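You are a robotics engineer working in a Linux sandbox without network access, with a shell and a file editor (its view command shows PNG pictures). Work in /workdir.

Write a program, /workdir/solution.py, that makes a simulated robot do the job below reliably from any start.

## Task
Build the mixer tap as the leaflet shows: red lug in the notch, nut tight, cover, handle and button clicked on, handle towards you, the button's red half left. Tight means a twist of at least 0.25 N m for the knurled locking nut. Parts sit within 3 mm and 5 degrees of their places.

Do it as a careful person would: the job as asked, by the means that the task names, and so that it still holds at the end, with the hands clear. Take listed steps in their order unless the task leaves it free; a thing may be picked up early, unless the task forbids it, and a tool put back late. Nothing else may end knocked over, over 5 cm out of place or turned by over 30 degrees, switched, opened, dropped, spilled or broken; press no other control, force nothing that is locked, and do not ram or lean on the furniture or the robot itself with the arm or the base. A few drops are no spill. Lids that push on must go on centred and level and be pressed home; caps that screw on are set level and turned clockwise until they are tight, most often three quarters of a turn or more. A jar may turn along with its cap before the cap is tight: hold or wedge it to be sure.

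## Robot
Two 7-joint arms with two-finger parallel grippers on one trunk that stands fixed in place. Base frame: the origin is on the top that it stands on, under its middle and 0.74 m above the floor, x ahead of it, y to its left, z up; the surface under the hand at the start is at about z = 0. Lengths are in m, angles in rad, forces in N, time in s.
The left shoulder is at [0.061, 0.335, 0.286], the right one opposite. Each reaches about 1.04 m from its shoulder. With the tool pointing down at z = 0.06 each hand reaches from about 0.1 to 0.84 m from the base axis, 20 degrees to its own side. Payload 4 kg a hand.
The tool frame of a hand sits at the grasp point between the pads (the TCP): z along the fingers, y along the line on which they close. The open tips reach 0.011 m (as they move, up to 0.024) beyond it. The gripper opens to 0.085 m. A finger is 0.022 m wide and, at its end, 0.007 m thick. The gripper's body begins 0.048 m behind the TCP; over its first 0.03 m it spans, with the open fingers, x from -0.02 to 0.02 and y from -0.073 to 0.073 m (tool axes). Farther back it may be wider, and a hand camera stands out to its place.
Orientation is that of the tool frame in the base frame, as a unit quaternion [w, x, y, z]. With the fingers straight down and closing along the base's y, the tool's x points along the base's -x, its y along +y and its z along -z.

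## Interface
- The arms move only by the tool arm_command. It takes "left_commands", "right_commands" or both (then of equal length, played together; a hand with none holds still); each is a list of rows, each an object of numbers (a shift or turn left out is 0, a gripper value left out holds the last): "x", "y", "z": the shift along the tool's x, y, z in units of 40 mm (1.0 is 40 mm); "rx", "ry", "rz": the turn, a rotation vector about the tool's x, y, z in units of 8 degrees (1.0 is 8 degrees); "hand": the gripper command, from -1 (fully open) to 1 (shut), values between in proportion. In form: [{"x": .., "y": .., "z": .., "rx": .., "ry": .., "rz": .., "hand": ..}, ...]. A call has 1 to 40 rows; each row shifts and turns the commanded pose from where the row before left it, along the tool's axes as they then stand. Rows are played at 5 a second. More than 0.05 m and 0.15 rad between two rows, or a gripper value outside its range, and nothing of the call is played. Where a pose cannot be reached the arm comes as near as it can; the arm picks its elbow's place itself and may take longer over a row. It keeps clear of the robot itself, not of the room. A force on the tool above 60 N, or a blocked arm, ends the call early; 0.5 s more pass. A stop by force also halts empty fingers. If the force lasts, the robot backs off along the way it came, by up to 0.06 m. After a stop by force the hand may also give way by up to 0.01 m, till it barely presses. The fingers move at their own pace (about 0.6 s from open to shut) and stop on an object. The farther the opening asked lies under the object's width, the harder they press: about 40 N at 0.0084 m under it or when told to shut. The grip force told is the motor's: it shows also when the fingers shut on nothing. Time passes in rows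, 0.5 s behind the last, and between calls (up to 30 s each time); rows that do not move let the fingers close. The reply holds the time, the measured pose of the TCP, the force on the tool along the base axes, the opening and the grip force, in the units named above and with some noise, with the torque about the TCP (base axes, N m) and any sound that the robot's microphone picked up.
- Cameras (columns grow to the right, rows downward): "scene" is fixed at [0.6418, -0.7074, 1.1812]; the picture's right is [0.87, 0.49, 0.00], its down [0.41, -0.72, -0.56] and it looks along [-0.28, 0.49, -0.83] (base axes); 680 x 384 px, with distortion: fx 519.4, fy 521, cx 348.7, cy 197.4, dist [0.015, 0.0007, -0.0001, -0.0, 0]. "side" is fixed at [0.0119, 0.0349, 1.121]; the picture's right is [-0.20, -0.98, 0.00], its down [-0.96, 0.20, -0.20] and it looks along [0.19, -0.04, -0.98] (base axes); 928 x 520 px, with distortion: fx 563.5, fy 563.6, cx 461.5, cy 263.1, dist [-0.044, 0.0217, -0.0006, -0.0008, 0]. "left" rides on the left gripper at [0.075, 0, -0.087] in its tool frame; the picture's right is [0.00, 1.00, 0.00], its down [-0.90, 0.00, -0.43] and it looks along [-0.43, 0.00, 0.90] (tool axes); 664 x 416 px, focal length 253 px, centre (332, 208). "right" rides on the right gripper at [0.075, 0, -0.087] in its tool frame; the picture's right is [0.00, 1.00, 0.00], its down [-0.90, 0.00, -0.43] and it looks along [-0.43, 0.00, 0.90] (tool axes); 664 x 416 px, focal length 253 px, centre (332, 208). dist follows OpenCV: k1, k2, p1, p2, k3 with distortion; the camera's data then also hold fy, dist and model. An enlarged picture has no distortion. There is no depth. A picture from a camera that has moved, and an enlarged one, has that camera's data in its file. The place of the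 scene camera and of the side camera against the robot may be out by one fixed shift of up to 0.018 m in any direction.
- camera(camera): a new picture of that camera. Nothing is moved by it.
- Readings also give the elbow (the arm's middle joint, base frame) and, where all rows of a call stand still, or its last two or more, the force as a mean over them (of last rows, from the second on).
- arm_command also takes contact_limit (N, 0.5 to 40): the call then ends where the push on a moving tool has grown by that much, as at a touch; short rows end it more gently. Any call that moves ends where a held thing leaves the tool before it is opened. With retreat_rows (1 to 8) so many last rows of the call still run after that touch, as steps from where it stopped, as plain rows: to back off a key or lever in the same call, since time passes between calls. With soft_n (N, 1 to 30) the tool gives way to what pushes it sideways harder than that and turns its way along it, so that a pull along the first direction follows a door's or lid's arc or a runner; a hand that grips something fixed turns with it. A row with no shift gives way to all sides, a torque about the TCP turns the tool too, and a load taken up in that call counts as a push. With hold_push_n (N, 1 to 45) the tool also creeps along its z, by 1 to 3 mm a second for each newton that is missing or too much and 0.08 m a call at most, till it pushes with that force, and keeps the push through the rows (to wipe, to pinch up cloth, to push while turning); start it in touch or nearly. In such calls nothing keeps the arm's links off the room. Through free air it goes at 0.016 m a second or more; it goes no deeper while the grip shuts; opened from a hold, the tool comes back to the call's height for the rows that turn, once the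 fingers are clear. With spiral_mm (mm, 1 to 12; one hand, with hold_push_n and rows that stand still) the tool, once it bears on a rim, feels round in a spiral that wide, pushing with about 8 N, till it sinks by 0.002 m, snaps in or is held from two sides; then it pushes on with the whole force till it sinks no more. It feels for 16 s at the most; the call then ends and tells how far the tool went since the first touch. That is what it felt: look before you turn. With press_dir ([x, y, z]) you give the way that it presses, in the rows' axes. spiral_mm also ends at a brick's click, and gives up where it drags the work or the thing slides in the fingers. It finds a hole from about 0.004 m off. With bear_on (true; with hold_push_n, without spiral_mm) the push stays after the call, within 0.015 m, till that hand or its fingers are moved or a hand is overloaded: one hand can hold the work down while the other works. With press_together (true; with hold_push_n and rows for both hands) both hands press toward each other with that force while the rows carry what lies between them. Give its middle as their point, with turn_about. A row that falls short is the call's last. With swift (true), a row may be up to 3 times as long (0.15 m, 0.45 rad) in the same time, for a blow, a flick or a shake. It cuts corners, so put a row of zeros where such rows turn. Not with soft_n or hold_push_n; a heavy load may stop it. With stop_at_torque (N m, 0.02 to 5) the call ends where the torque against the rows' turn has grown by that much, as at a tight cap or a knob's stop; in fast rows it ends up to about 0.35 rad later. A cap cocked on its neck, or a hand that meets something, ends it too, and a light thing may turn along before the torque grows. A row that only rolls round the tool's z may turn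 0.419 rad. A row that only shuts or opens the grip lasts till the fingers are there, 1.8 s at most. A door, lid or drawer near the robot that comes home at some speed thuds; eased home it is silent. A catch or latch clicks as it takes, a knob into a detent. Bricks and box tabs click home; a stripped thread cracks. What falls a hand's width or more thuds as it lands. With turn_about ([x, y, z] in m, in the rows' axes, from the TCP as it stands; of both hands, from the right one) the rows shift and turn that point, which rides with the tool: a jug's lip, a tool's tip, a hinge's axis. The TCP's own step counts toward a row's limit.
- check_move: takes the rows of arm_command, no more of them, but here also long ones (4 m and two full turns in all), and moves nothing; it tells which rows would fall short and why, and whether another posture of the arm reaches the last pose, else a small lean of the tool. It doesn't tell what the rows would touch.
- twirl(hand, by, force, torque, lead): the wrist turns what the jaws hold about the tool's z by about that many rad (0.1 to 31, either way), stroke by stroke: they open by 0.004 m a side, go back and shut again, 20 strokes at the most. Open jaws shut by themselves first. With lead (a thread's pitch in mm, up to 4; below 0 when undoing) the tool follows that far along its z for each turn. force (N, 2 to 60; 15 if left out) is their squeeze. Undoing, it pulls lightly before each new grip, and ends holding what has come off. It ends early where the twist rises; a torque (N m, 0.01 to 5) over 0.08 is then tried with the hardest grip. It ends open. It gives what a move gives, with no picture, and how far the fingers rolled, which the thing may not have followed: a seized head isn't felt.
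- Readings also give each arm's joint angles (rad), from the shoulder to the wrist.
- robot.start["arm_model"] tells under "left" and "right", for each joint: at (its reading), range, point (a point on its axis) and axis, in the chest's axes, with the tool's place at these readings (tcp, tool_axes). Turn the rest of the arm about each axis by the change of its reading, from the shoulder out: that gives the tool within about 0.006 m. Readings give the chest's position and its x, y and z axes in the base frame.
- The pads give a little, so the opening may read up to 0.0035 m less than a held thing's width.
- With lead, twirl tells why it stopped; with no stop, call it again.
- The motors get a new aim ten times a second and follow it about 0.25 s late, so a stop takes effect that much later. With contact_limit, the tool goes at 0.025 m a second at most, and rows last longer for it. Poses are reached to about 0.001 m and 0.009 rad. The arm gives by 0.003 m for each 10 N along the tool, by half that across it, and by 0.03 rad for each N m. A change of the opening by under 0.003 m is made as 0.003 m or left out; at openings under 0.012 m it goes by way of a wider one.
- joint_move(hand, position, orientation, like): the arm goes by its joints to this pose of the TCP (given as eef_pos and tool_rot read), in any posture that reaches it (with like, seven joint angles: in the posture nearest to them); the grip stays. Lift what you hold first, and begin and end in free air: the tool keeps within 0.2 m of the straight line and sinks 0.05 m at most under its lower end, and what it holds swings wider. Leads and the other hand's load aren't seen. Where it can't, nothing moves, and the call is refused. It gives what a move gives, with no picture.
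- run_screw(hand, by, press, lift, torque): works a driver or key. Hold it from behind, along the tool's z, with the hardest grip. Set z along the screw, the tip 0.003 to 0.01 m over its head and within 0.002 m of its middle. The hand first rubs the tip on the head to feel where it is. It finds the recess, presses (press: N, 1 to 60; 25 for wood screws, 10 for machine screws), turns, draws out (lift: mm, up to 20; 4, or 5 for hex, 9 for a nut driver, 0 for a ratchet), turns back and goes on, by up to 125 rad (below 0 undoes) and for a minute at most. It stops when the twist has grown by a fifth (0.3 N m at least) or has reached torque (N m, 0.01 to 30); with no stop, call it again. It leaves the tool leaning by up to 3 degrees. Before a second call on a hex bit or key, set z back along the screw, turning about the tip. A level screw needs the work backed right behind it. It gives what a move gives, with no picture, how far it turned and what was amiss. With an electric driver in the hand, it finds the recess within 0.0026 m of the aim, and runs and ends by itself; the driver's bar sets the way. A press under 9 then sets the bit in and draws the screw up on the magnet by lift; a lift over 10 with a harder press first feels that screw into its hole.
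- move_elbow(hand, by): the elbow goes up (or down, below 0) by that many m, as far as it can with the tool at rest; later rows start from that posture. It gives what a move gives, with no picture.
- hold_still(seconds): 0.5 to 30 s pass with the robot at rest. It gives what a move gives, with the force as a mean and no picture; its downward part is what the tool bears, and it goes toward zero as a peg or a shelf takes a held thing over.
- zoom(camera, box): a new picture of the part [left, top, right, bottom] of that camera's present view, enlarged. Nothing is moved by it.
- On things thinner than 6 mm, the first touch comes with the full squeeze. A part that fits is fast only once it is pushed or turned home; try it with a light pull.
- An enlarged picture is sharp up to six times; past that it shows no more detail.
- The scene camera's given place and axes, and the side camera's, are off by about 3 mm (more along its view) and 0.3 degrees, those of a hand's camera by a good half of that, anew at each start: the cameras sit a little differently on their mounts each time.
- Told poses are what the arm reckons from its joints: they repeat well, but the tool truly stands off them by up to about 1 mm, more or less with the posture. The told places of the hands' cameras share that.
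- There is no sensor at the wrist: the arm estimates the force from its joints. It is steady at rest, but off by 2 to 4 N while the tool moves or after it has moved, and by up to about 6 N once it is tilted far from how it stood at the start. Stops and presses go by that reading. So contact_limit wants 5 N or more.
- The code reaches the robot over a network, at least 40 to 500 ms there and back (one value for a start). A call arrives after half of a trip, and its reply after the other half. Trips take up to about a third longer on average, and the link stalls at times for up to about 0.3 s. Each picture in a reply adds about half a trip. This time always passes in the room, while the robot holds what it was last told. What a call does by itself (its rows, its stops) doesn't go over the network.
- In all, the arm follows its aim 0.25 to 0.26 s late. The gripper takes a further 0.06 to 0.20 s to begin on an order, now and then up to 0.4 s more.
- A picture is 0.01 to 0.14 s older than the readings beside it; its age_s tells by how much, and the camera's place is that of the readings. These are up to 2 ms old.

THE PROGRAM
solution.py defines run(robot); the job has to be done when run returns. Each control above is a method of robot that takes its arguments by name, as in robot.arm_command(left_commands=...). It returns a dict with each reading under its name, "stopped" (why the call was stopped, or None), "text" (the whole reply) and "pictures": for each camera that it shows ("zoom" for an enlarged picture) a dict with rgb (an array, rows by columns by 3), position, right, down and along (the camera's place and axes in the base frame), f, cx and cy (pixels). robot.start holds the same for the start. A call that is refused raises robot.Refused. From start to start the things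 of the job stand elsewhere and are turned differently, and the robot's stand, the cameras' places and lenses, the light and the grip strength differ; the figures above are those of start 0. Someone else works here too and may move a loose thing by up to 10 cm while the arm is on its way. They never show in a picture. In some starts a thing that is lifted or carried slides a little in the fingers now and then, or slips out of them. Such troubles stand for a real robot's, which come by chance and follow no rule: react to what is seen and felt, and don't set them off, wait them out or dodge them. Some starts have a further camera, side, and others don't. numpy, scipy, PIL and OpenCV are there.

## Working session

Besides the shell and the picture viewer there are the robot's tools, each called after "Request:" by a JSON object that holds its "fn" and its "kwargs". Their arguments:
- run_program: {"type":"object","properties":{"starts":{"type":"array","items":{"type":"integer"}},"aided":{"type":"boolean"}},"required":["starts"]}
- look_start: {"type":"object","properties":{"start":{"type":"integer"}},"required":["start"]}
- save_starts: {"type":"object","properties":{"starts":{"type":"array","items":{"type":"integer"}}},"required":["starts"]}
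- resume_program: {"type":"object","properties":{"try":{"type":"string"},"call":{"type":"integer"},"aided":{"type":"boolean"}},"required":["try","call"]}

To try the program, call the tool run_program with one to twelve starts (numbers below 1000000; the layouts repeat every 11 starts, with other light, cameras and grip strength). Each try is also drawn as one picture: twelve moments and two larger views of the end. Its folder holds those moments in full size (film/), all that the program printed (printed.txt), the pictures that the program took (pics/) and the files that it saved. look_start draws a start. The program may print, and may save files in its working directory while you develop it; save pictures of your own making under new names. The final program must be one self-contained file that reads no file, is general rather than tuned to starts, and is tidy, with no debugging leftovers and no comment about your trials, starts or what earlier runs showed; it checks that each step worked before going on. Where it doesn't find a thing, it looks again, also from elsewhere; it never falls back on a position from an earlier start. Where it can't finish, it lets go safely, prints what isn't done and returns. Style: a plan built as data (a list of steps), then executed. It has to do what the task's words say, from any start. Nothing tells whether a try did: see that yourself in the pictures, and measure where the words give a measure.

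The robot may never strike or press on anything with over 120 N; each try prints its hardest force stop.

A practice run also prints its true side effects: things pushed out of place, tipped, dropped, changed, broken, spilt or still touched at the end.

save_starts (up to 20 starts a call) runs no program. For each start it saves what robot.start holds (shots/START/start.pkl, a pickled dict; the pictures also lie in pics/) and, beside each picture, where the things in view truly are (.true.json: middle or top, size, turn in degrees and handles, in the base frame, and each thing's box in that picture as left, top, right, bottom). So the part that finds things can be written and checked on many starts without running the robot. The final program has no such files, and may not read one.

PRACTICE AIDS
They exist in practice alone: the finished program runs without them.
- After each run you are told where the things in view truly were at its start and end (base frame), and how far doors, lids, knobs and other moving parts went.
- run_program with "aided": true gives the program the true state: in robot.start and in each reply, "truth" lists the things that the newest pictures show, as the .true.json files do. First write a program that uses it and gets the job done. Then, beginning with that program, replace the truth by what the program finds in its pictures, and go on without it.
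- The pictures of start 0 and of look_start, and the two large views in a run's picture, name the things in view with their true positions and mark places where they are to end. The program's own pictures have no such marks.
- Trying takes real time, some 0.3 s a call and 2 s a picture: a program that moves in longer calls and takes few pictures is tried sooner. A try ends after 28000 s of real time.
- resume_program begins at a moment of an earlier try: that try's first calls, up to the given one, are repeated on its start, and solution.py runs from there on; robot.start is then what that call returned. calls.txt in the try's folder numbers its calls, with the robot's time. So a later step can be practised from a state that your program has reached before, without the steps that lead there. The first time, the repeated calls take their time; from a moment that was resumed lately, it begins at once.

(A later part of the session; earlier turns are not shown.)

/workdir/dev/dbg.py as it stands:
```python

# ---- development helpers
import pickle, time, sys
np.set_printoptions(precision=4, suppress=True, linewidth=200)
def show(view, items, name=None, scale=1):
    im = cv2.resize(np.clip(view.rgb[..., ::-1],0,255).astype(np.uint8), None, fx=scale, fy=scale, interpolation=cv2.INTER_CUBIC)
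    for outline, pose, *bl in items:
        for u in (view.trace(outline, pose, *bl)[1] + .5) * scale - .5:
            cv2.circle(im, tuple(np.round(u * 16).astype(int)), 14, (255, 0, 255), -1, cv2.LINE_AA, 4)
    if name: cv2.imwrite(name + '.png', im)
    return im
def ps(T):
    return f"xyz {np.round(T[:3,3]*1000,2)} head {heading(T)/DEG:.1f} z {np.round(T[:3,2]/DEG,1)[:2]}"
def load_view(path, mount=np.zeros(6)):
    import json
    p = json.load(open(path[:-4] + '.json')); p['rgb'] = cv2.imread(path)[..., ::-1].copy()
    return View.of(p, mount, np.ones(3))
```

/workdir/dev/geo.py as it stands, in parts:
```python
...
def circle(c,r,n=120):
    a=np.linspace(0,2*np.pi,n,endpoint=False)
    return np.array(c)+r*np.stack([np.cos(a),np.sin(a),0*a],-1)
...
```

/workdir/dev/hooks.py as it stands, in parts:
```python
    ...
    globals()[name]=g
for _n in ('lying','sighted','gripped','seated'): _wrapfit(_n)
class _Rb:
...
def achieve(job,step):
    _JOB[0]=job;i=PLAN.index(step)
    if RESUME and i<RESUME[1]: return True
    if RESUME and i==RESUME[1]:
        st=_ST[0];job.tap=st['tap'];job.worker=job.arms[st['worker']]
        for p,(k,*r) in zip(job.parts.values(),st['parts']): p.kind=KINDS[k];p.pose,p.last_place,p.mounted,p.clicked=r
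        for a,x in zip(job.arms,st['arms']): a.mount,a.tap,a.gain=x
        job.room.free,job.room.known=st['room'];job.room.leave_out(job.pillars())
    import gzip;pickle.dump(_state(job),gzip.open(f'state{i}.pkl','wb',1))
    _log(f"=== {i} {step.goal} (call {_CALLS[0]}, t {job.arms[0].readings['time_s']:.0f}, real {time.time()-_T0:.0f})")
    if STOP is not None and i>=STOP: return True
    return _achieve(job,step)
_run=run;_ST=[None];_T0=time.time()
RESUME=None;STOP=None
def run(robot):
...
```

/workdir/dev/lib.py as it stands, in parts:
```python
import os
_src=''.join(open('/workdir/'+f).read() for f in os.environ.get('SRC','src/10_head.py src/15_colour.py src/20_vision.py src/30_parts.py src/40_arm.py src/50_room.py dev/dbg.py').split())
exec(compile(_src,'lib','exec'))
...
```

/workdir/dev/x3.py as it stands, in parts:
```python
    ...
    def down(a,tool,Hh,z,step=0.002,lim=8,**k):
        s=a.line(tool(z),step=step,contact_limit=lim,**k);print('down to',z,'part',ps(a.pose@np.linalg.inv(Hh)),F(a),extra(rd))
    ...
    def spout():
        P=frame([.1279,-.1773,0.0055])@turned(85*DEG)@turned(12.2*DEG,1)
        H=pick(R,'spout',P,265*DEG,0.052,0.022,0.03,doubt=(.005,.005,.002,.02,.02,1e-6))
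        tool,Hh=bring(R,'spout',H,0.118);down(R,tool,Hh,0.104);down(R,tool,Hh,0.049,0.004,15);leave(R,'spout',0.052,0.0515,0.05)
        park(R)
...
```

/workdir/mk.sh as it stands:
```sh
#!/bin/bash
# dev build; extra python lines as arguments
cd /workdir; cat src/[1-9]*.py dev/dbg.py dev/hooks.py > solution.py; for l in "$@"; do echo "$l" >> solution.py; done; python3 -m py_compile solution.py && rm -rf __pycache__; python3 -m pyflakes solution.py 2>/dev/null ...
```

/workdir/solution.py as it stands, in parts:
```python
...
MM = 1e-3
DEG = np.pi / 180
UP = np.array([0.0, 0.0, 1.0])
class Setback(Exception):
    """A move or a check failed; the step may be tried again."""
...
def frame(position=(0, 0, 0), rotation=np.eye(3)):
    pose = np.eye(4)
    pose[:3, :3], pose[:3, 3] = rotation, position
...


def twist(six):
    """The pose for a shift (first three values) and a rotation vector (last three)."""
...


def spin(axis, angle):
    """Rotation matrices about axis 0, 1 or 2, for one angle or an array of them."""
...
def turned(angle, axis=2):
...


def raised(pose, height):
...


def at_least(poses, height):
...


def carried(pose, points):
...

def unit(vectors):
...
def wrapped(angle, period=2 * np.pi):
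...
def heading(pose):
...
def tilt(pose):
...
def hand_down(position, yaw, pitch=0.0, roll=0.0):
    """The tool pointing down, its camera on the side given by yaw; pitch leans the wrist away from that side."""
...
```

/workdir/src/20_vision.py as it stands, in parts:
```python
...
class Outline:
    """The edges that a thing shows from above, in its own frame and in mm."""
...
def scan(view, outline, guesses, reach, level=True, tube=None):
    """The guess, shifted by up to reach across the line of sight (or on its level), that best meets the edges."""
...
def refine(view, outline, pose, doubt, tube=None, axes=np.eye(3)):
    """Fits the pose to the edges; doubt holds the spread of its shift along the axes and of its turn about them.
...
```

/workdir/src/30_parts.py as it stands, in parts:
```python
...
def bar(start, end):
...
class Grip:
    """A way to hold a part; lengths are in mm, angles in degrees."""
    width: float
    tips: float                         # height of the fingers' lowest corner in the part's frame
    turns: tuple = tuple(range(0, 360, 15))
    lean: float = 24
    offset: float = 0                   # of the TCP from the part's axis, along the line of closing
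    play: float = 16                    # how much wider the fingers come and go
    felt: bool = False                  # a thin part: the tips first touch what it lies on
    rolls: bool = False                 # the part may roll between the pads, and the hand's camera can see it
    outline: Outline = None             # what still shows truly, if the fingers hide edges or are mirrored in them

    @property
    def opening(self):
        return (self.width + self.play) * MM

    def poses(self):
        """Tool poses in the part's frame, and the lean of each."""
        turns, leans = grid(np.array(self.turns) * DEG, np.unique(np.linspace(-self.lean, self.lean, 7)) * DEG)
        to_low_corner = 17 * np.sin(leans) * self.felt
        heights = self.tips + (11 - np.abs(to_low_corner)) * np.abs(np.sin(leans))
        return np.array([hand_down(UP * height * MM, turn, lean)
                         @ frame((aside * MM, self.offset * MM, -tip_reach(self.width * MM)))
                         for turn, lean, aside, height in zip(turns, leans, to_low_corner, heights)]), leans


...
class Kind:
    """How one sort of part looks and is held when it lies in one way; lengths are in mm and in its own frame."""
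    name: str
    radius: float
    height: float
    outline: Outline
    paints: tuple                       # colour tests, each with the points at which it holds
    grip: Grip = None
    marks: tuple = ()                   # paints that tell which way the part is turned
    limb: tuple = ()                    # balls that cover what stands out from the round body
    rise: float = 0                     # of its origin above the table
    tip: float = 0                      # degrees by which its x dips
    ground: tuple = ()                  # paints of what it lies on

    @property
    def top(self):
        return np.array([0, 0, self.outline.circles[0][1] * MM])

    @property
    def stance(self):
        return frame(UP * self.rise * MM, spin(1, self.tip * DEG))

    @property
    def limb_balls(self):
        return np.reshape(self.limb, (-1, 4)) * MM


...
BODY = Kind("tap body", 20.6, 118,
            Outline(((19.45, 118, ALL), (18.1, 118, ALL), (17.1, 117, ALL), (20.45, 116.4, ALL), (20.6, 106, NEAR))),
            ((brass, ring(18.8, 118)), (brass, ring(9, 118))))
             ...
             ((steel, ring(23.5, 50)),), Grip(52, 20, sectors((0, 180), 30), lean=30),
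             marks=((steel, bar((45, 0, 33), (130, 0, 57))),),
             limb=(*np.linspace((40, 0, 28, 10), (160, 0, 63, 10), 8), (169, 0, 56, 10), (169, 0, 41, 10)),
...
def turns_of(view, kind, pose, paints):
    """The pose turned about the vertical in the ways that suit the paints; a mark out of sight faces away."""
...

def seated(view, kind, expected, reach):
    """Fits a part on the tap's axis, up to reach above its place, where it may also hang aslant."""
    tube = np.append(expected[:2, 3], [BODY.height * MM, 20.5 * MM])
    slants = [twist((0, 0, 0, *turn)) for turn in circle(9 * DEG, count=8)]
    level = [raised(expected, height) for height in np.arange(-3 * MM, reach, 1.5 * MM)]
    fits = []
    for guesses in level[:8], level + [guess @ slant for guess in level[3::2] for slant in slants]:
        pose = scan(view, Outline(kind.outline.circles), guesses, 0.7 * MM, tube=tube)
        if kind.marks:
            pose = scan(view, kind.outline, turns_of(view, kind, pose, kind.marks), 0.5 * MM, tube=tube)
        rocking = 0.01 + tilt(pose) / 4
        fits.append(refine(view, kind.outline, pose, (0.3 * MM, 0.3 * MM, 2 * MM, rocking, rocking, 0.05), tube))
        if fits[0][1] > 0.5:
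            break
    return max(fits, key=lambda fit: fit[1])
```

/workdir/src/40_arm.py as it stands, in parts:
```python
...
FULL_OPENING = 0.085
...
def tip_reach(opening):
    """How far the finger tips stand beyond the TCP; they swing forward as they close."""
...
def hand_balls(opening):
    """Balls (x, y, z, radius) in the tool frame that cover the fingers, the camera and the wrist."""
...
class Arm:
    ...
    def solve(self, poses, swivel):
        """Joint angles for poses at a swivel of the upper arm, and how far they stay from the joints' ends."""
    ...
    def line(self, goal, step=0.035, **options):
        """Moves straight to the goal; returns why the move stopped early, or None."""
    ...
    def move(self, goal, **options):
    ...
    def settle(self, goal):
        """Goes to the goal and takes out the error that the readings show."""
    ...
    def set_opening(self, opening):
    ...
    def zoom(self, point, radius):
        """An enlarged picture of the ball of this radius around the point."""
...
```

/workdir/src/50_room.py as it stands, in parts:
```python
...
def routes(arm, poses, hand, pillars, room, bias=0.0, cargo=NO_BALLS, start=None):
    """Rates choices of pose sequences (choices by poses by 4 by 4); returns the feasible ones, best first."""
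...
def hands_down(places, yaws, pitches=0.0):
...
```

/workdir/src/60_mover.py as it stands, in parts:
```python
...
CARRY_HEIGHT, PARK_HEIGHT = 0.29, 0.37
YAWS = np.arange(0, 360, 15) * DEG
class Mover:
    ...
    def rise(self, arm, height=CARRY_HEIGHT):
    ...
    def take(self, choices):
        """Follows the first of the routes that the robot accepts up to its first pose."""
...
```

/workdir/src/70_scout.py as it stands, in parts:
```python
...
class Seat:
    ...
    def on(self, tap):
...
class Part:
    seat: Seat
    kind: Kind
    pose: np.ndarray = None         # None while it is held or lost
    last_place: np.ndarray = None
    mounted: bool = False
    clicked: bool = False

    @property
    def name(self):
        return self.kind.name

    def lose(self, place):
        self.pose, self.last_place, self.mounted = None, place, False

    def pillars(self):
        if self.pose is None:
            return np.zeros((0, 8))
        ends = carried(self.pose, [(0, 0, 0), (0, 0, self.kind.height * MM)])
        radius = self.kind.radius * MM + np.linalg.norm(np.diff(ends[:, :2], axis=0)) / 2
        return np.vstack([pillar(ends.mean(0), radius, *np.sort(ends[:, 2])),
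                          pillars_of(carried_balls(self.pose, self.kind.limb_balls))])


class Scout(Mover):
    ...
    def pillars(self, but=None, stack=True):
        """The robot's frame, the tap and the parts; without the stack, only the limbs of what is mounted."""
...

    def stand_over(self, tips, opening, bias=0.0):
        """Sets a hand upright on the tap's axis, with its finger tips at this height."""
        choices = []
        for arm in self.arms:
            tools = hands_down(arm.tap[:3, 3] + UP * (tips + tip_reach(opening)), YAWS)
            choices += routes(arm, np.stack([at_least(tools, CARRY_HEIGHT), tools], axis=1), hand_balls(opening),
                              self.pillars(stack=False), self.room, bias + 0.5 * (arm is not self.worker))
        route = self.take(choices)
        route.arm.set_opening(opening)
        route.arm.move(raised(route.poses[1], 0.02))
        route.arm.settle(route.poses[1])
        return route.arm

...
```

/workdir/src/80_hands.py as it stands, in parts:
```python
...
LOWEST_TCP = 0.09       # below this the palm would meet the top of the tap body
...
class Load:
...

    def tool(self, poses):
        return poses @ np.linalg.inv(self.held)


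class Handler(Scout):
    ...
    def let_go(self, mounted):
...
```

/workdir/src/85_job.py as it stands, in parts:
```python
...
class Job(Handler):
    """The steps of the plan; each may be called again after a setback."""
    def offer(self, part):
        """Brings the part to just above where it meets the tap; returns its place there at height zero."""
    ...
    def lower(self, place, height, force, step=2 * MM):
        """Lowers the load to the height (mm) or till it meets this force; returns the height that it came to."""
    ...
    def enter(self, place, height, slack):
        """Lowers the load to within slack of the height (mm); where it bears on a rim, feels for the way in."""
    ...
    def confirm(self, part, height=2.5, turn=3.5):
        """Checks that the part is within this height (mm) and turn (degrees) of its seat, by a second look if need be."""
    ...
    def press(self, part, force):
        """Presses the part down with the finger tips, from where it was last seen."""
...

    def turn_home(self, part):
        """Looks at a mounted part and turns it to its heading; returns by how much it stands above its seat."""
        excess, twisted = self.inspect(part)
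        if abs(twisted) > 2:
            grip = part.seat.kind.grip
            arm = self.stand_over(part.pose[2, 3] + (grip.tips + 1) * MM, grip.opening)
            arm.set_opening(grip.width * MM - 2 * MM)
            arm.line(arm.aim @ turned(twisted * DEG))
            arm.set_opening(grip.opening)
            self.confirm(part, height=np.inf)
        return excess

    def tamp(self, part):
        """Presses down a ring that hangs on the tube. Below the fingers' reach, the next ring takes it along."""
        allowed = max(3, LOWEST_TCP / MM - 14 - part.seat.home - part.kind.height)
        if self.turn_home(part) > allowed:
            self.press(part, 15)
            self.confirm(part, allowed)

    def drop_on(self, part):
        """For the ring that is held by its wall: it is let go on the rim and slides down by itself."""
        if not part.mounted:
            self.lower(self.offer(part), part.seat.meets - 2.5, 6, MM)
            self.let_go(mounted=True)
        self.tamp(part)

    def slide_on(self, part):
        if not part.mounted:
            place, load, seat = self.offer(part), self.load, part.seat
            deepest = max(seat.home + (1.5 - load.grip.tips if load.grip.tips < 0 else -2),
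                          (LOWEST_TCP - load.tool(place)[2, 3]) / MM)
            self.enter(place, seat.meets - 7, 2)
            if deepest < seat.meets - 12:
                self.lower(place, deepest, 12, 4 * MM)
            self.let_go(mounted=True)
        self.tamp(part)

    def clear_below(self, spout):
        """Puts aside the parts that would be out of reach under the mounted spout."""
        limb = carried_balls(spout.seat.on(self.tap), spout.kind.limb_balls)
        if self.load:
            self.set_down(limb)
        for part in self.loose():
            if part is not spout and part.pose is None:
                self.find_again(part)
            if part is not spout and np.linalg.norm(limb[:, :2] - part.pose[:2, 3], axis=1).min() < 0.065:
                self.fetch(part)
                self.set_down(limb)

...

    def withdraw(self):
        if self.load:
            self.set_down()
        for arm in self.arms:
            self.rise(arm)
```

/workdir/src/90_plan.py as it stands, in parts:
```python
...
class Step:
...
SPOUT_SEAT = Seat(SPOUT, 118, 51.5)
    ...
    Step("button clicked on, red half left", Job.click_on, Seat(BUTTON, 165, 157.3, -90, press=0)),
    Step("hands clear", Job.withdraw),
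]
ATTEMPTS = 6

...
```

View /workdir/my/m.png

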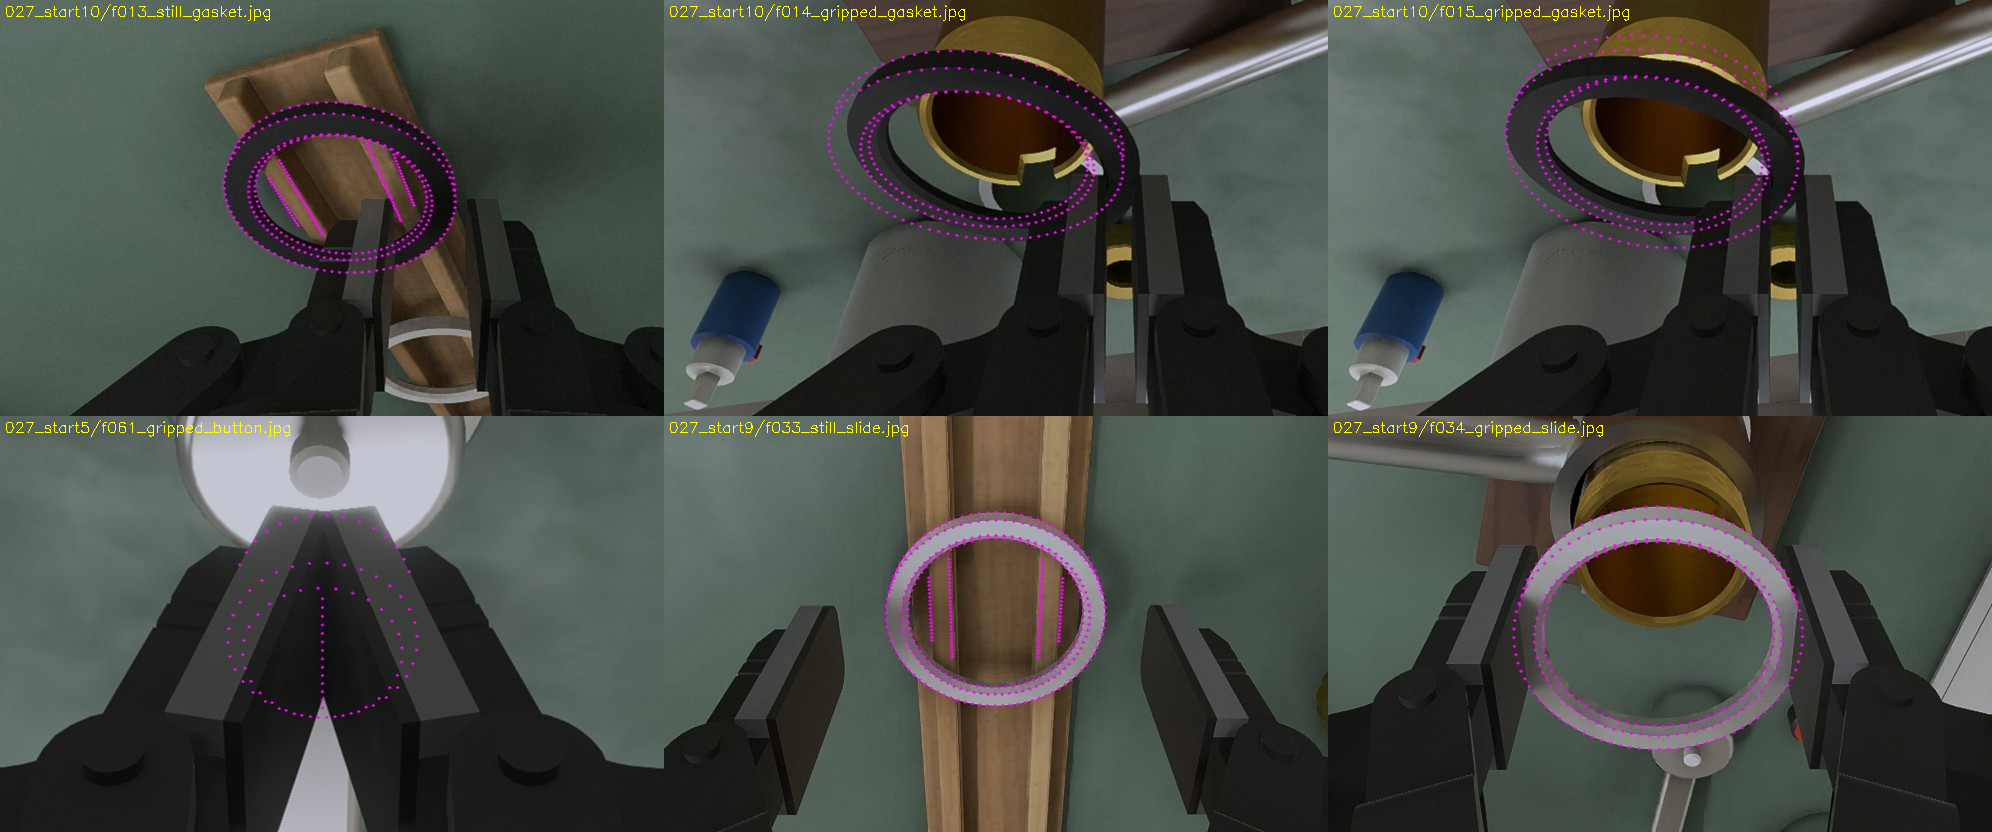

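```bash
cd /workdir && for r in runs/025_start1 runs/025_start4 runs/027_start*; do echo "## $r"; grep "calib" $r/printed.txt | cut -c1-100; sed -n '/=== 2 /,/=== 3/p' $r/printed.txt | grep -B3 -A6 "lower to" | grep "gripped\|contact\|seated\|lower" | cut -c1-130; done
```

```text
## runs/025_start1
  calib left [-0.4 -0.2  2.9 -1.3 -0.2 -0. ] xyz [203.67 -51.26   0.43] head 180.0 z [0. 0.]
  calib right [-0.   1.   2.8 -0.5 -0.6 -0.3] xyz [205.45 -49.73   0.28] head 180.0 z [0. 0.]
    f014_gripped_gasket q 0.62 xyz [205.74 -49.79 135.33] head 180.0 z [-0.2  0.2] | d [ 0.2 -0.2  0.4] 0.4deg
   #82 t170 r arm_c8 {'contact_limit': 6} p[225.  -37.6 142.3] F[-0.5  0.7  0.7] w9.1 stopped in row 8 (right hand): TOUCH
  lower to 115.5 -> 117.8
    f015_seated_gasket q 0.76 xyz [205.63 -49.57  29.73] head -179.8 z [-0.   0.1] | d [ 0.2  0.2 -0.5] 0.3deg
## runs/025_start4
  calib left [-0.   1.   2.8 -1.   1.   0.5] xyz [205.31 -51.29   0.28] head 180.0 z [0. 0.]
  calib right [ 2.2 -2.  -0.  -1.4 -0.4 -0.5] xyz [205.16 -49.66   0.14] head 180.0 z [0. 0.]
    f014_gripped_gasket q 0.71 xyz [204.02 -48.53 134.98] head 120.0 z [0.  0.2] | d [-1.2  0.7  0.3] 0.3deg
   #82 t163 r arm_c8 {'contact_limit': 6} p[227.7 -44.1 142.4] F[-0.4 -0.4  0.4] w9.2 stopped in row 8 (right hand): TOUCH
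  lower to 115.5 -> 118.5
    f015_seated_gasket q 0.86 xyz [204.94 -49.52  29.42] head 179.9 z [-0.1  0.2] | d [-0.2  0.1 -0.7] 0.3deg
## runs/027_start0
  calib left [-3.2 -2.1 -0.6 -0.6 -1.5 -0.3] xyz [ 254.41 -101.31    0.02] head 180.0 z [0. 0.]
  calib right [-0.7 -1.   1.5 -1.3  0.4  0.3] xyz [ 255.52 -100.29    0.4 ] head 180.0 z [0. 0.]
    f015_gripped_gasket q 0.52 xyz [255.37 -99.58 122.78] head -60.0 z [-0.6  0.2] | d [ 0.1  0.3 -0.7] 0.6deg
   #86 t141 r arm_c8 {'contact_limit': 6} p[265.6 -77.5 145.5] F[-0.3  0.   0.2] w6.9 
  lower to 115.5 -> 115.5
    f016_seated_gasket q 0.78 xyz [ 255.8  -100.39   29.97] head -179.9 z [-0. -0.] | d [ 0.3 -0.1 -0.4] 0.2deg
## runs/027_start10
  calib left [-1.   0.5  0.4 -1.6 -0.   0.1] xyz [253.82 199.66   0.06] head 179.7 z [0. 0.]
  calib right [ 0.   1.6  3.9 -0.1 -1.3 -0.6] xyz [255.75 199.97   0.28] head 179.7 z [0. 0.]
    f019_gripped_gasket q 0.57 xyz [257.02 199.62 135.84] head 119.8 z [-0.1  0.2] | d [ 0.9 -0.3  0.6] 0.2deg
   #123 t191 r arm_c8 {'contact_limit': 6} p[277.2 194.5 142.3] F[ 0.1 -0.8  5.2] w8.8 
  lower to 115.5 -> 118.2
    f020_seated_gasket q 0.73 xyz [255.74 199.99  29.77] head 179.9 z [-0.2 -0.1] | d [-0.   0.  -0.5] 0.3deg
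## runs/027_start2
  calib left [-1.2 -0.8 -3.5 -0.4  1.   0.7] xyz [254.53   1.    -0.33] head 180.0 z [0. 0.]
  calib right [-0.5 -0.5 -0.8 -1.5  0.1  0.1] xyz [254.66  -0.17  -0.12] head 180.0 z [0. 0.]
    f014_gripped_gasket q 0.68 xyz [254.99   0.96 135.36] head 179.8 z [ 1.1 -0.1] | d [0.2 0.9 0.8] 1.0deg
   #82 t132 r arm_c8 {'contact_limit': 6} p[260.8 -23.  142.7] F[ 1.2 -0.5  0.7] w8.8 stopped in row 8 (right hand): TOUCH
  lower to 115.5 -> 119.3
    f015_seated_gasket q 0.29 xyz [254.66  -0.3  103.45] head -179.7 z [-7.1  7.8] | d [ 0.  -0.1 73.6] 10.6deg
## runs/027_start5
  calib left [-1.   0.1  2.5  0.6 -1.1 -0.3] xyz [255.98  -0.07   0.36] head 179.9 z [0. 0.]
  calib right [ 1.   0.6  0.9 -0.9  1.5  0.5] xyz [254.73  -0.16   0.11] head 179.9 z [0. 0.]
    f014_gripped_gasket q 0.68 xyz [255.42   0.57 134.99] head -165.2 z [ 0.2 -0.2] | d [0.6 0.8 0.3] 0.2deg
   #83 t127 r arm_c8 {'contact_limit': 6} p[271.5 -16.4 142. ] F[-2.  -0.6  5.3] w9.2 
  lower to 115.5 -> 118.1
    f015_seated_gasket q 0.91 xyz [253.99   0.15  65.3 ] head 179.9 z [13.3  1.2] | d [-0.7  0.3 35.2] 13.5deg
## runs/027_start6
  calib left [ 1.3 -0.4  0.4 -0.3  1.8  0.5] xyz [257.45 -49.87   0.14] head -179.7 z [0. 0.]
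  calib right [-1.2  0.9 -1.3 -1.1  0.2  0.3] xyz [254.46 -49.29  -0.35] head -179.7 z [0. 0.]
    f014_gripped_gasket q 0.69 xyz [253.17 -49.33 134.54] head -105.0 z [-0.   0.1] | d [-0.8  0.4 -0.1] 0.0deg
   #82 t157 r arm_c8 {'contact_limit': 6} p[278.2 -49.9 142.3] F[-0.3 -0.8  0.7] w8.9 stopped in row 8 (right hand): TOUCH
  lower to 115.5 -> 117.2
    f015_seated_gasket q 0.26 xyz [255.04 -49.71 100.54] head -179.5 z [-5.9 -6.7] | d [ 0.6 -0.4 70.9] 8.9deg
## runs/027_start7
  calib left [-1.3 -0.   4.1  0.8 -0.4  0. ] xyz [180.32 103.54   0.44] head 134.9 z [0. 0.]
  calib right [ 0.5  0.5 -0.5 -0.3 -0.8 -0.5] xyz [179.95 102.51  -0.16] head 134.9 z [0. 0.]
   #83 t130 l arm_c8 {'contact_limit': 6} p[192.5  82.6 142.4] F[0.5 1.2 1.3] w9.3 stopped in row 8 (left hand): TOUCH
  lower to 115.5 -> 118.3
    f015_seated_gasket q 0.90 xyz [179.65 103.65  72.75] head 133.7 z [13.9 -3.3] | d [-0.7  0.1 42.3] 14.5deg
## runs/027_start8
  calib left [ 0.9  0.4  2.4 -0.8  2.4  0.7] xyz [255.77 -98.53   0.31] head 180.0 z [0. 0.]
  calib right [-0.5  0.6  1.2  0.2 -0.7 -0.2] xyz [ 254.36 -100.27    0.18] head 180.0 z [0. 0.]
    f014_gripped_gasket q 0.70 xyz [ 253.65 -100.2   135.09] head 119.9 z [0.1 0.1] | d [-1.2 -0.2  0.3] 0.1deg
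   #82 t120 r arm_c8 {'contact_limit': 6} p[272.3 -82.9 142.2] F[ 0.1 -0.3  1.4] w9.0 stopped in row 8 (right hand): TOUCH
  lower to 115.5 -> 117.6
    f015_seated_gasket q 0.30 xyz [ 254.06 -101.33  109.93] head 177.7 z [-8.2 -6.8] | d [-0.3 -1.1 79.8] 10.9deg
## runs/027_start9
  calib left [ 0.  -0.2 -0.2 -0.7  0.8  0.3] xyz [255.46 -99.17  -0.02] head -179.8 z [0. 0.]
  calib right [ 0.7  0.7 -2.1 -0.1 -0.3 -0.2] xyz [254.53 -99.78  -0.44] head -179.8 z [0. 0.]
    f014_gripped_gasket q 0.69 xyz [254.25 -99.26 135.1 ] head -15.1 z [0.2 0. ] | d [-0.4  0.7  0.6] 0.2deg
   #82 t152 r arm_c8 {'contact_limit': 6} p[271.6 -84.1 142. ] F[-0.7 -1.2  6.1] w8.8 
  lower to 115.5 -> 118.1
    f015_seated_gasket q 0.88 xyz [ 254.26 -100.53   29.22] head 179.8 z [ 0.1 -0.1] | d [-0.3 -0.8 -0.3] 0.4deg
```

```bash
cd /workdir && python3 - <<'EOF'
def sub(p,old,new):
    s=open(p).read(); assert s.count(old)==1,(p,old,s.count(old)); open(p,'w').write(s.replace(old,new))
def between(p,a,b,new):
    s=open(p).read(); i=s.index(a); j=s.index(b,i) if b else len(s); open(p,'w').write(s[:i]+new+s[j:])
P='src/30_parts.py'
sub(P,'''    offset: float = 0                   # of the TCP from the part's axis, along the line of closing
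''','''    offset: float = 0                   # of the TCP from the part's axis, along the line of closing
    ahead: float = 0                    # of the TCP from the part's axis, along the part's x
''')
sub(P,"hand_down(UP * height * MM, turn, lean)","hand_down(np.array([self.ahead, 0, height]) * MM, turn, lean)")
sub(P,'''    grip: Grip = None
''','''    grip: Grip = None
    steering: Grip = None               # for turning it on the tap, if that isn't done by the same grip
''')
sub(P,'''             marks=((steel, bar((45, 0, 33)''','''             steering=Grip(21, 46, (0, 180), ahead=140), marks=((steel, bar((45, 0, 33)''')
between(P,"def seated(",None,'''def seated(view, kind, expected, reach):
    """Fits a part on the tap's axis, up to reach above its place, where it may also hang aslant or on the rim."""
    tube = np.append(expected[:2, 3], [BODY.height * MM, 20.5 * MM])
    level = [raised(expected, height) for height in np.arange(-3 * MM, reach, 1.5 * MM)]
    aslant = [guess @ twist((0, 0, 0, *turn)) for guess in level[3::2] for turn in circle(9 * DEG, count=8)]
    hooked = [raised(expected, tube[2] - tube[3] * np.tan(slope) - expected[2, 3]) @ twist((0, 0, 0, *turn))
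              for slope in np.array([14, 19, 24, 29]) * DEG for turn in circle(slope, count=24)]
    fits = []
    for guesses in level[:8], level + aslant, hooked:
        pose = scan(view, Outline(kind.outline.circles), guesses, (0.7 + 1.5 * (guesses is hooked)) * MM, tube=tube)
        if kind.marks:
            pose = scan(view, kind.outline, turns_of(view, kind, pose, kind.marks), 0.5 * MM, tube=tube)
        rocking, aside = 0.01 + tilt(pose) / 4, (0.3 + 2 * tilt(pose)) * MM
        fits.append(refine(view, kind.outline, pose, (aside, aside, 2 * MM, rocking, rocking, 0.05), tube))
        if fits[0][1] > 0.5:
            break
    return max(fits, key=lambda fit: fit[1])


def swivelled(view, kind, expected):
    """Fits the heading of a part of which only the limb shows."""
    outline = replace(kind.outline, circles=())
    pose = scan(view, outline, [expected @ turned(angle) for angle in np.arange(0, 360, 0.5) * DEG], 0.2 * MM)
    return pose, refine(view, outline, pose, (MM, MM, MM, 0.01, 0.01, 0.01))[1]


''')
P='src/70_scout.py'
sub(P,'''    clicked: bool = False
''','''    clicked: bool = False
    covered: bool = False           # by the parts above it
''')
between(P,"    def stand_over(",None,'''    def stand_over(self, tips, opening, bias=0.0, yaws=YAWS, aside=np.zeros(3)):
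        """Sets a hand upright on the tap's axis, or aside from it, with its finger tips at this height."""
        choices = []
        for arm in self.arms:
            tools = hands_down(arm.tap[:3, 3] + aside + UP * (tips + tip_reach(opening)), yaws)
            choices += routes(arm, np.stack([at_least(tools, CARRY_HEIGHT), tools], axis=1), hand_balls(opening),
                              self.pillars(stack=False), self.room, bias + 0.5 * (arm is not self.worker))
        route = self.take(choices)
        route.arm.set_opening(opening)
        route.arm.move(raised(route.poses[1], 0.02))
        route.arm.settle(route.poses[1])
        return route.arm

    def inspect(self, part, from_elsewhere=False):
        """Finds a part on the tap; returns by how much it stands above its seat (mm) and is turned from it (degrees)."""
        seat, arm = part.seat, self.worker
        stack = [each.seat.home + each.kind.height for each in self.parts.values() if each.mounted and part.covered]
        above = max(seat.home + seat.kind.height, BODY.height, *stack) * MM + 0.05
        travel = (seat.meets - seat.home) * MM
        self.rise(arm, above)
        if arm.opening < 50 * MM:
            arm.set_opening(FULL_OPENING)
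        for view_number in range(3):
            if view_number or from_elsewhere:
                arm = self.stand_over(above, FULL_OPENING, 3 * (np.abs(wrapped(YAWS - heading(arm.aim))) < 1))
            expected = seat.on(arm.tap)
            view = arm.zoom(carried(raised(expected, 0.6 * travel), seat.kind.top)[0], 0.09 if seat.kind.limb else 0.05)
            pose, quality = (swivelled(view, seat.kind, expected) if part.covered
                             else seated(view, seat.kind, expected, travel + 8 * MM))
            excess = (pose[2, 3] - expected[2, 3]) / MM
            if quality > 0.4 and excess > -2.8:
                part.pose, part.mounted = pose, True
                return excess, wrapped(heading(pose) - heading(expected)) / DEG * bool(seat.kind.marks)
        part.lose(self.tap[:3, 3])
        raise Setback(f"the {part.name} isn't to be seen on the tap")


''')
P='src/80_hands.py'
sub(P,'''    def tool(self, poses):''','''    @property
    def tips(self):
        """The height of the fingers' lowest corner in the part's frame, in mm."""
        corners = [(x * MM, 0, tip_reach(self.grip.width * MM)) for x in (-11, 11)]
        return carried(np.linalg.inv(self.held), corners)[:, 2].min() / MM

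    def tool(self, poses):''')
P='src/85_job.py'
between(P,"    def turn_home(","    def clear_below(",'''    def turn_home(self, part):
        """Looks at a mounted part and turns it to its heading; returns by how much it stands above its seat."""
        excess, twisted = self.inspect(part)
        if abs(twisted) > 2:
            grip = part.seat.kind.steering or part.seat.kind.grip
            arm = self.stand_over(part.pose[2, 3] + (grip.tips + 1) * MM, grip.opening,
                                  yaws=heading(part.pose) + np.array(grip.turns) * DEG,
                                  aside=spin(2, heading(part.pose))[:, 0] * grip.ahead * MM)
            arm.set_opening(grip.width * MM - 2 * MM)
            arm.line(arm.tap @ turned(-twisted * DEG) @ np.linalg.solve(arm.tap, arm.aim), step=8 * MM)
            arm.set_opening(grip.opening)
            self.confirm(part, height=np.inf)
        return excess

    def unhook(self, part):
        """Pushes the high side of a ring off the body's rim, with the backs of the fingers."""
        arm = self.stand_over((BODY.height + 1) * MM, 0, yaws=np.arctan2(*part.pose[1::-1, 2]) + np.array([90, -90]) * DEG)
        arm.set_opening(26 * MM)

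    def tamp(self, part):
        """Presses down a ring that hangs on the tube. Below the fingers' reach, the next ring takes it along."""
        allowed = max(3, LOWEST_TCP / MM - 14 - part.seat.home - part.kind.height)
        excess = self.turn_home(part)
        if part.pose[2, 3] + BODY.radius * MM * np.tan(tilt(part.pose)) > (BODY.height - 1.5) * MM:
            self.unhook(part)
            excess = self.turn_home(part)
        if excess > allowed:
            self.press(part, 15)
            self.confirm(part, allowed)

    def drop_on(self, part):
        """For the ring that is held by its wall: it is let go on the rim, its held side clear of it, and slides down."""
        if not part.mounted:
            place = self.offer(part)
            outward = unit((self.load.arm.pose - place)[:3, 3] * [1, 1, 0])
            self.lower(frame(outward * 0.7 * MM) @ place, part.seat.meets - 2.5, 6, MM)
            self.let_go(mounted=True)
        self.tamp(part)

    def slide_on(self, part):
        if not part.mounted:
            place, load, seat = self.offer(part), self.load, part.seat
            deepest = max(seat.home + (1.5 - load.tips if load.tips < -1 else -2),
                          (LOWEST_TCP - load.tool(place)[2, 3]) / MM)
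            self.enter(place, np.clip(deepest + 2, seat.meets - 7, seat.meets - 3.5), 2)
            if deepest < seat.meets - 12:
                self.lower(place, deepest, 12, 4 * MM)
            self.let_go(mounted=True)
        self.tamp(part)

''')
sub(P,'''    def withdraw(self):''','''    def straighten(self, spout):
        """The spout swivels, and the nut may have taken it along."""
        spout.covered = True
        self.turn_home(spout)

    def withdraw(self):''')
P='src/90_plan.py'
sub(P,'''    Step("hands clear"''','''    Step("spout towards the robot", Job.straighten, SPOUT_SEAT),
    Step("hands clear"''')
sub(P,"ATTEMPTS = 6","ATTEMPTS = 10")
sub('dev/hooks.py',"('lying','sighted','gripped','seated')","('lying','sighted','gripped','seated','swivelled')")
EOF
./mk.sh; cat dev/t14.py; cat dev/lib.py | head -30
```

```text
import sys,glob,pickle,time
sys.path.insert(0,'/workdir/dev')
from lib import *
ims=[]
for f in sorted(sum([glob.glob(g) for g in sys.argv[1:]],[])):
    d=pickle.load(open(f,'rb'));v=View(d['rgb'].astype(np.float32),d['pose'],d['f'],d['centre']);k=KINDS[d['kind']]
    t=time.time();P,q=seated(v,k,d['guess'],max(0.124-d['guess'][2,3],0.02))
    print(f[-45:],f"q {q:.2f} (was {d['q']:.2f})",ps(P),f"{time.time()-t:.1f}s")
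    ims.append(show(v,[(k.outline,P,np.append(d['guess'][:2,3],[.118,.0205]))]))
while len(ims)%3: ims.append(ims[0]*0)
cv2.imwrite('/workdir/my/m.png',np.vstack([np.hstack(ims[i:i+3]) for i in range(0,min(len(ims),12),3)]))
import os
_src=''.join(open('/workdir/'+f).read() for f in os.environ.get('SRC','src/10_head.py src/15_colour.py src/20_vision.py src/30_parts.py src/40_arm.py src/50_room.py dev/dbg.py').split())
exec(compile(_src,'lib','exec'))
import glob
def survey(n):
    f=sorted(glob.glob(f'/workdir/runs/*_start{n}/survey.pkl'))[-1]
    d=pickle.load(open(f,'rb'));out=[]
    for i in range(4):
        name,pics=d[i]
        g=colour_gain(pics[0]['rgb'],np.ones(3))
        out.append([View.of(p,np.zeros(6),g) for p in pics])
    return d['truth'],out
NAMES={'base gasket':'gasket','plinth ring':'plinth ring','slide ring':'slide ring','swivel spout':'spout','valve cartridge':'cartridge','knurled locking nut':'nut','dome cover':'dome cover','tap handle':'handle','hot and cold button':'button'}
def true_poses(tr):
    out=[]
    for t in (tr.values() if isinstance(tr,dict) else tr):
        if t['name'] not in NAMES: continue
        k=[k for k in KINDS if k.name==NAMES[t['name']]][0];c=np.array(t['centre'],float);y=t['yaw']*DEG
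        if k is SPOUT:
            R=spin(2,y-90*DEG)@spin(1,(12.3 if t['tilt']>6 else t['tilt'])*DEG);P=frame(c-R@[0.077,0,0.037],R)
        elif k is HANDLE:
            R=spin(2,y-90*DEG);P=frame(c-R@[0.0345,0,0.017],R)
        else:
            h=y-90*DEG if k is CARTRIDGE else y+np.pi
            P=frame([c[0],c[1],t['foot_top_z'][0]],spin(2,h))
        if not any(k2 is k and apart(P,P2)[0]<0.02 for k2,P2 in out): out.append((k,P))
    return out
def fitfile(pattern):
    f=sorted(glob.glob(pattern))[0];d=pickle.load(open(f,'rb'))
    d['view']=View(d['rgb'].astype(np.float32),d['pose'],d['f'],d['centre']);d['name']=f;return d
```

```bash
cd /workdir && python3 dev/t14.py 'runs/027_start6/f0*_seated_gasket.pkl' 'runs/027_start[28]/f01[56]*_seated_gasket.pkl' 'runs/027_start[57]/f015*_seated_gasket.pkl'; grep -n "^8[2-6] \|^8[2-6]:" runs/027_start6/calls.txt | cut -c1-150; sed -n 84,90p runs/027_start6/calls.txt | cut -c1-150
```

```text
runs/027_start2/f015_seated_gasket.pkl q 0.87 (was 0.29) xyz [255.05   0.26 109.6 ] head 179.7 z [ 1.2 23.9] 0.6s
runs/027_start2/f016_seated_gasket.pkl q 0.87 (was 0.86) xyz [255.03   0.26 109.8 ] head 179.6 z [ 0.7 19.3] 0.6s
runs/027_start5/f015_seated_gasket.pkl q 0.91 (was 0.91) xyz [253.98   0.15  65.31] head 179.9 z [13.3  1.3] 0.6s
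runs/027_start6/f015_seated_gasket.pkl q 0.87 (was 0.26) xyz [253.39 -49.28 110.23] head 179.7 z [-26.  -4.] 0.6s
runs/027_start6/f016_seated_gasket.pkl q 0.87 (was 0.61) xyz [253.   -48.98 110.68] head 178.3 z [-26.   -4.3] 0.6s
runs/027_start6/f017_seated_gasket.pkl q 0.88 (was 0.53) xyz [252.91 -49.23 109.92] head 178.4 z [-26.8  -3.7] 0.6s
runs/027_start6/f018_seated_gasket.pkl q 0.85 (was 0.32) xyz [253.25 -49.44 109.74] head 180.0 z [-26.8  -3.6] 0.9s
runs/027_start6/f019_seated_gasket.pkl q 0.90 (was 0.19) xyz [253.44 -49.65 109.69] head -179.8 z [-26.9  -3.4] 1.0s
runs/027_start6/f020_seated_gasket.pkl q 0.89 (was 0.19) xyz [253.25 -49.36 109.98] head 178.6 z [-27.   -3.5] 1.0s
runs/027_start7/f015_seated_gasket.pkl q 0.90 (was 0.90) xyz [179.68 103.66  72.84] head 133.7 z [13.9 -3.5] 1.0s
runs/027_start8/f015_seated_gasket.pkl q 0.87 (was 0.30) xyz [ 254.45 -100.29  109.09] head 177.6 z [-16.7 -15.5] 1.2s
runs/027_start8/f016_seated_gasket.pkl q 0.82 (was 0.67) xyz [ 254.28 -100.02  109.38] head 177.5 z [-16.5 -15.6] 1.1s
82:82 157.3 s arm_command
83:83 158.7 s arm_command
84:84 160.2 s arm_command
85:85 162.1 s arm_command
86:86 162.5 s zoom
84 160.2 s arm_command
85 162.1 s arm_command
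86 162.5 s zoom
87 165.5 s arm_command
88 166.0 s check_move
89 170.0 s joint_move
90 171.2 s arm_command
```

View /workdir/my/m.png

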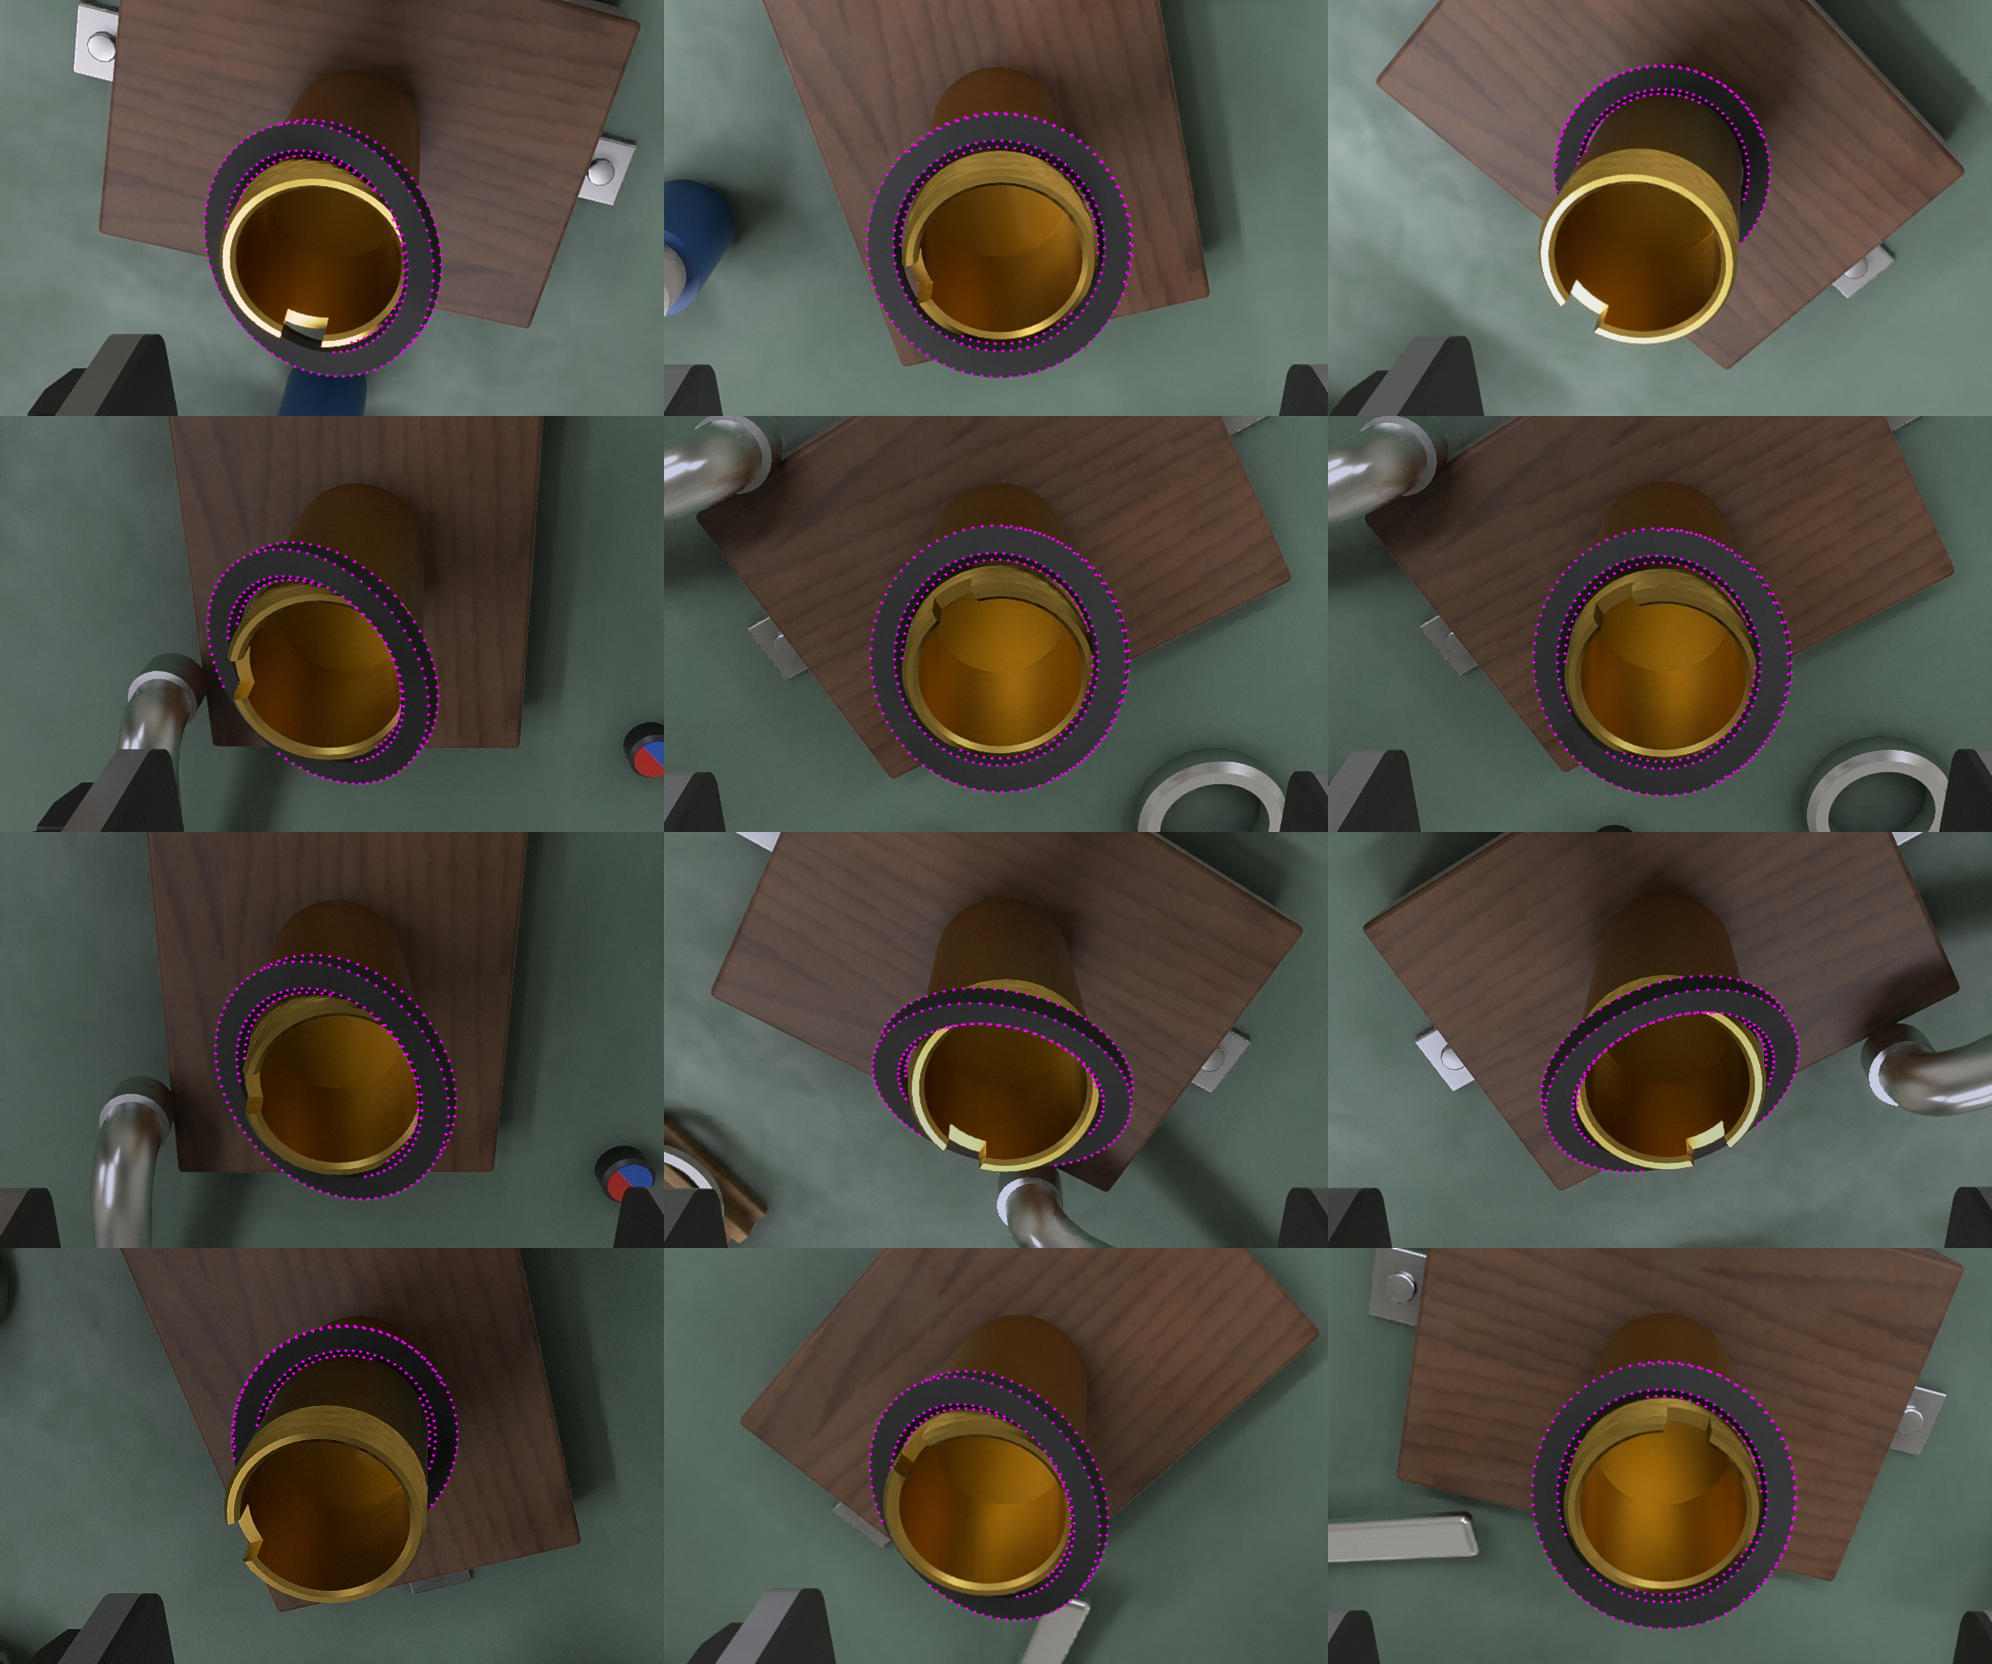

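```bash
cd /workdir && sed -i 's/^    import gzip;pickle.dump(_state(job)/    if RESUME and i==RESUME[1]: TWEAK(job)\n&/; s/^RESUME=None;STOP=None/RESUME=None;STOP=None;TWEAK=lambda job:None/' dev/hooks.py && ./mk.sh "RESUME=('runs/027_start6',2);STOP=3" "def TWEAK(job): p=job.parts[PLAN[2].seat];p.mounted=True;p.pose=p.seat.on(job.tap);job.worker=job.arms[1]"
```

```text
(no output)
```

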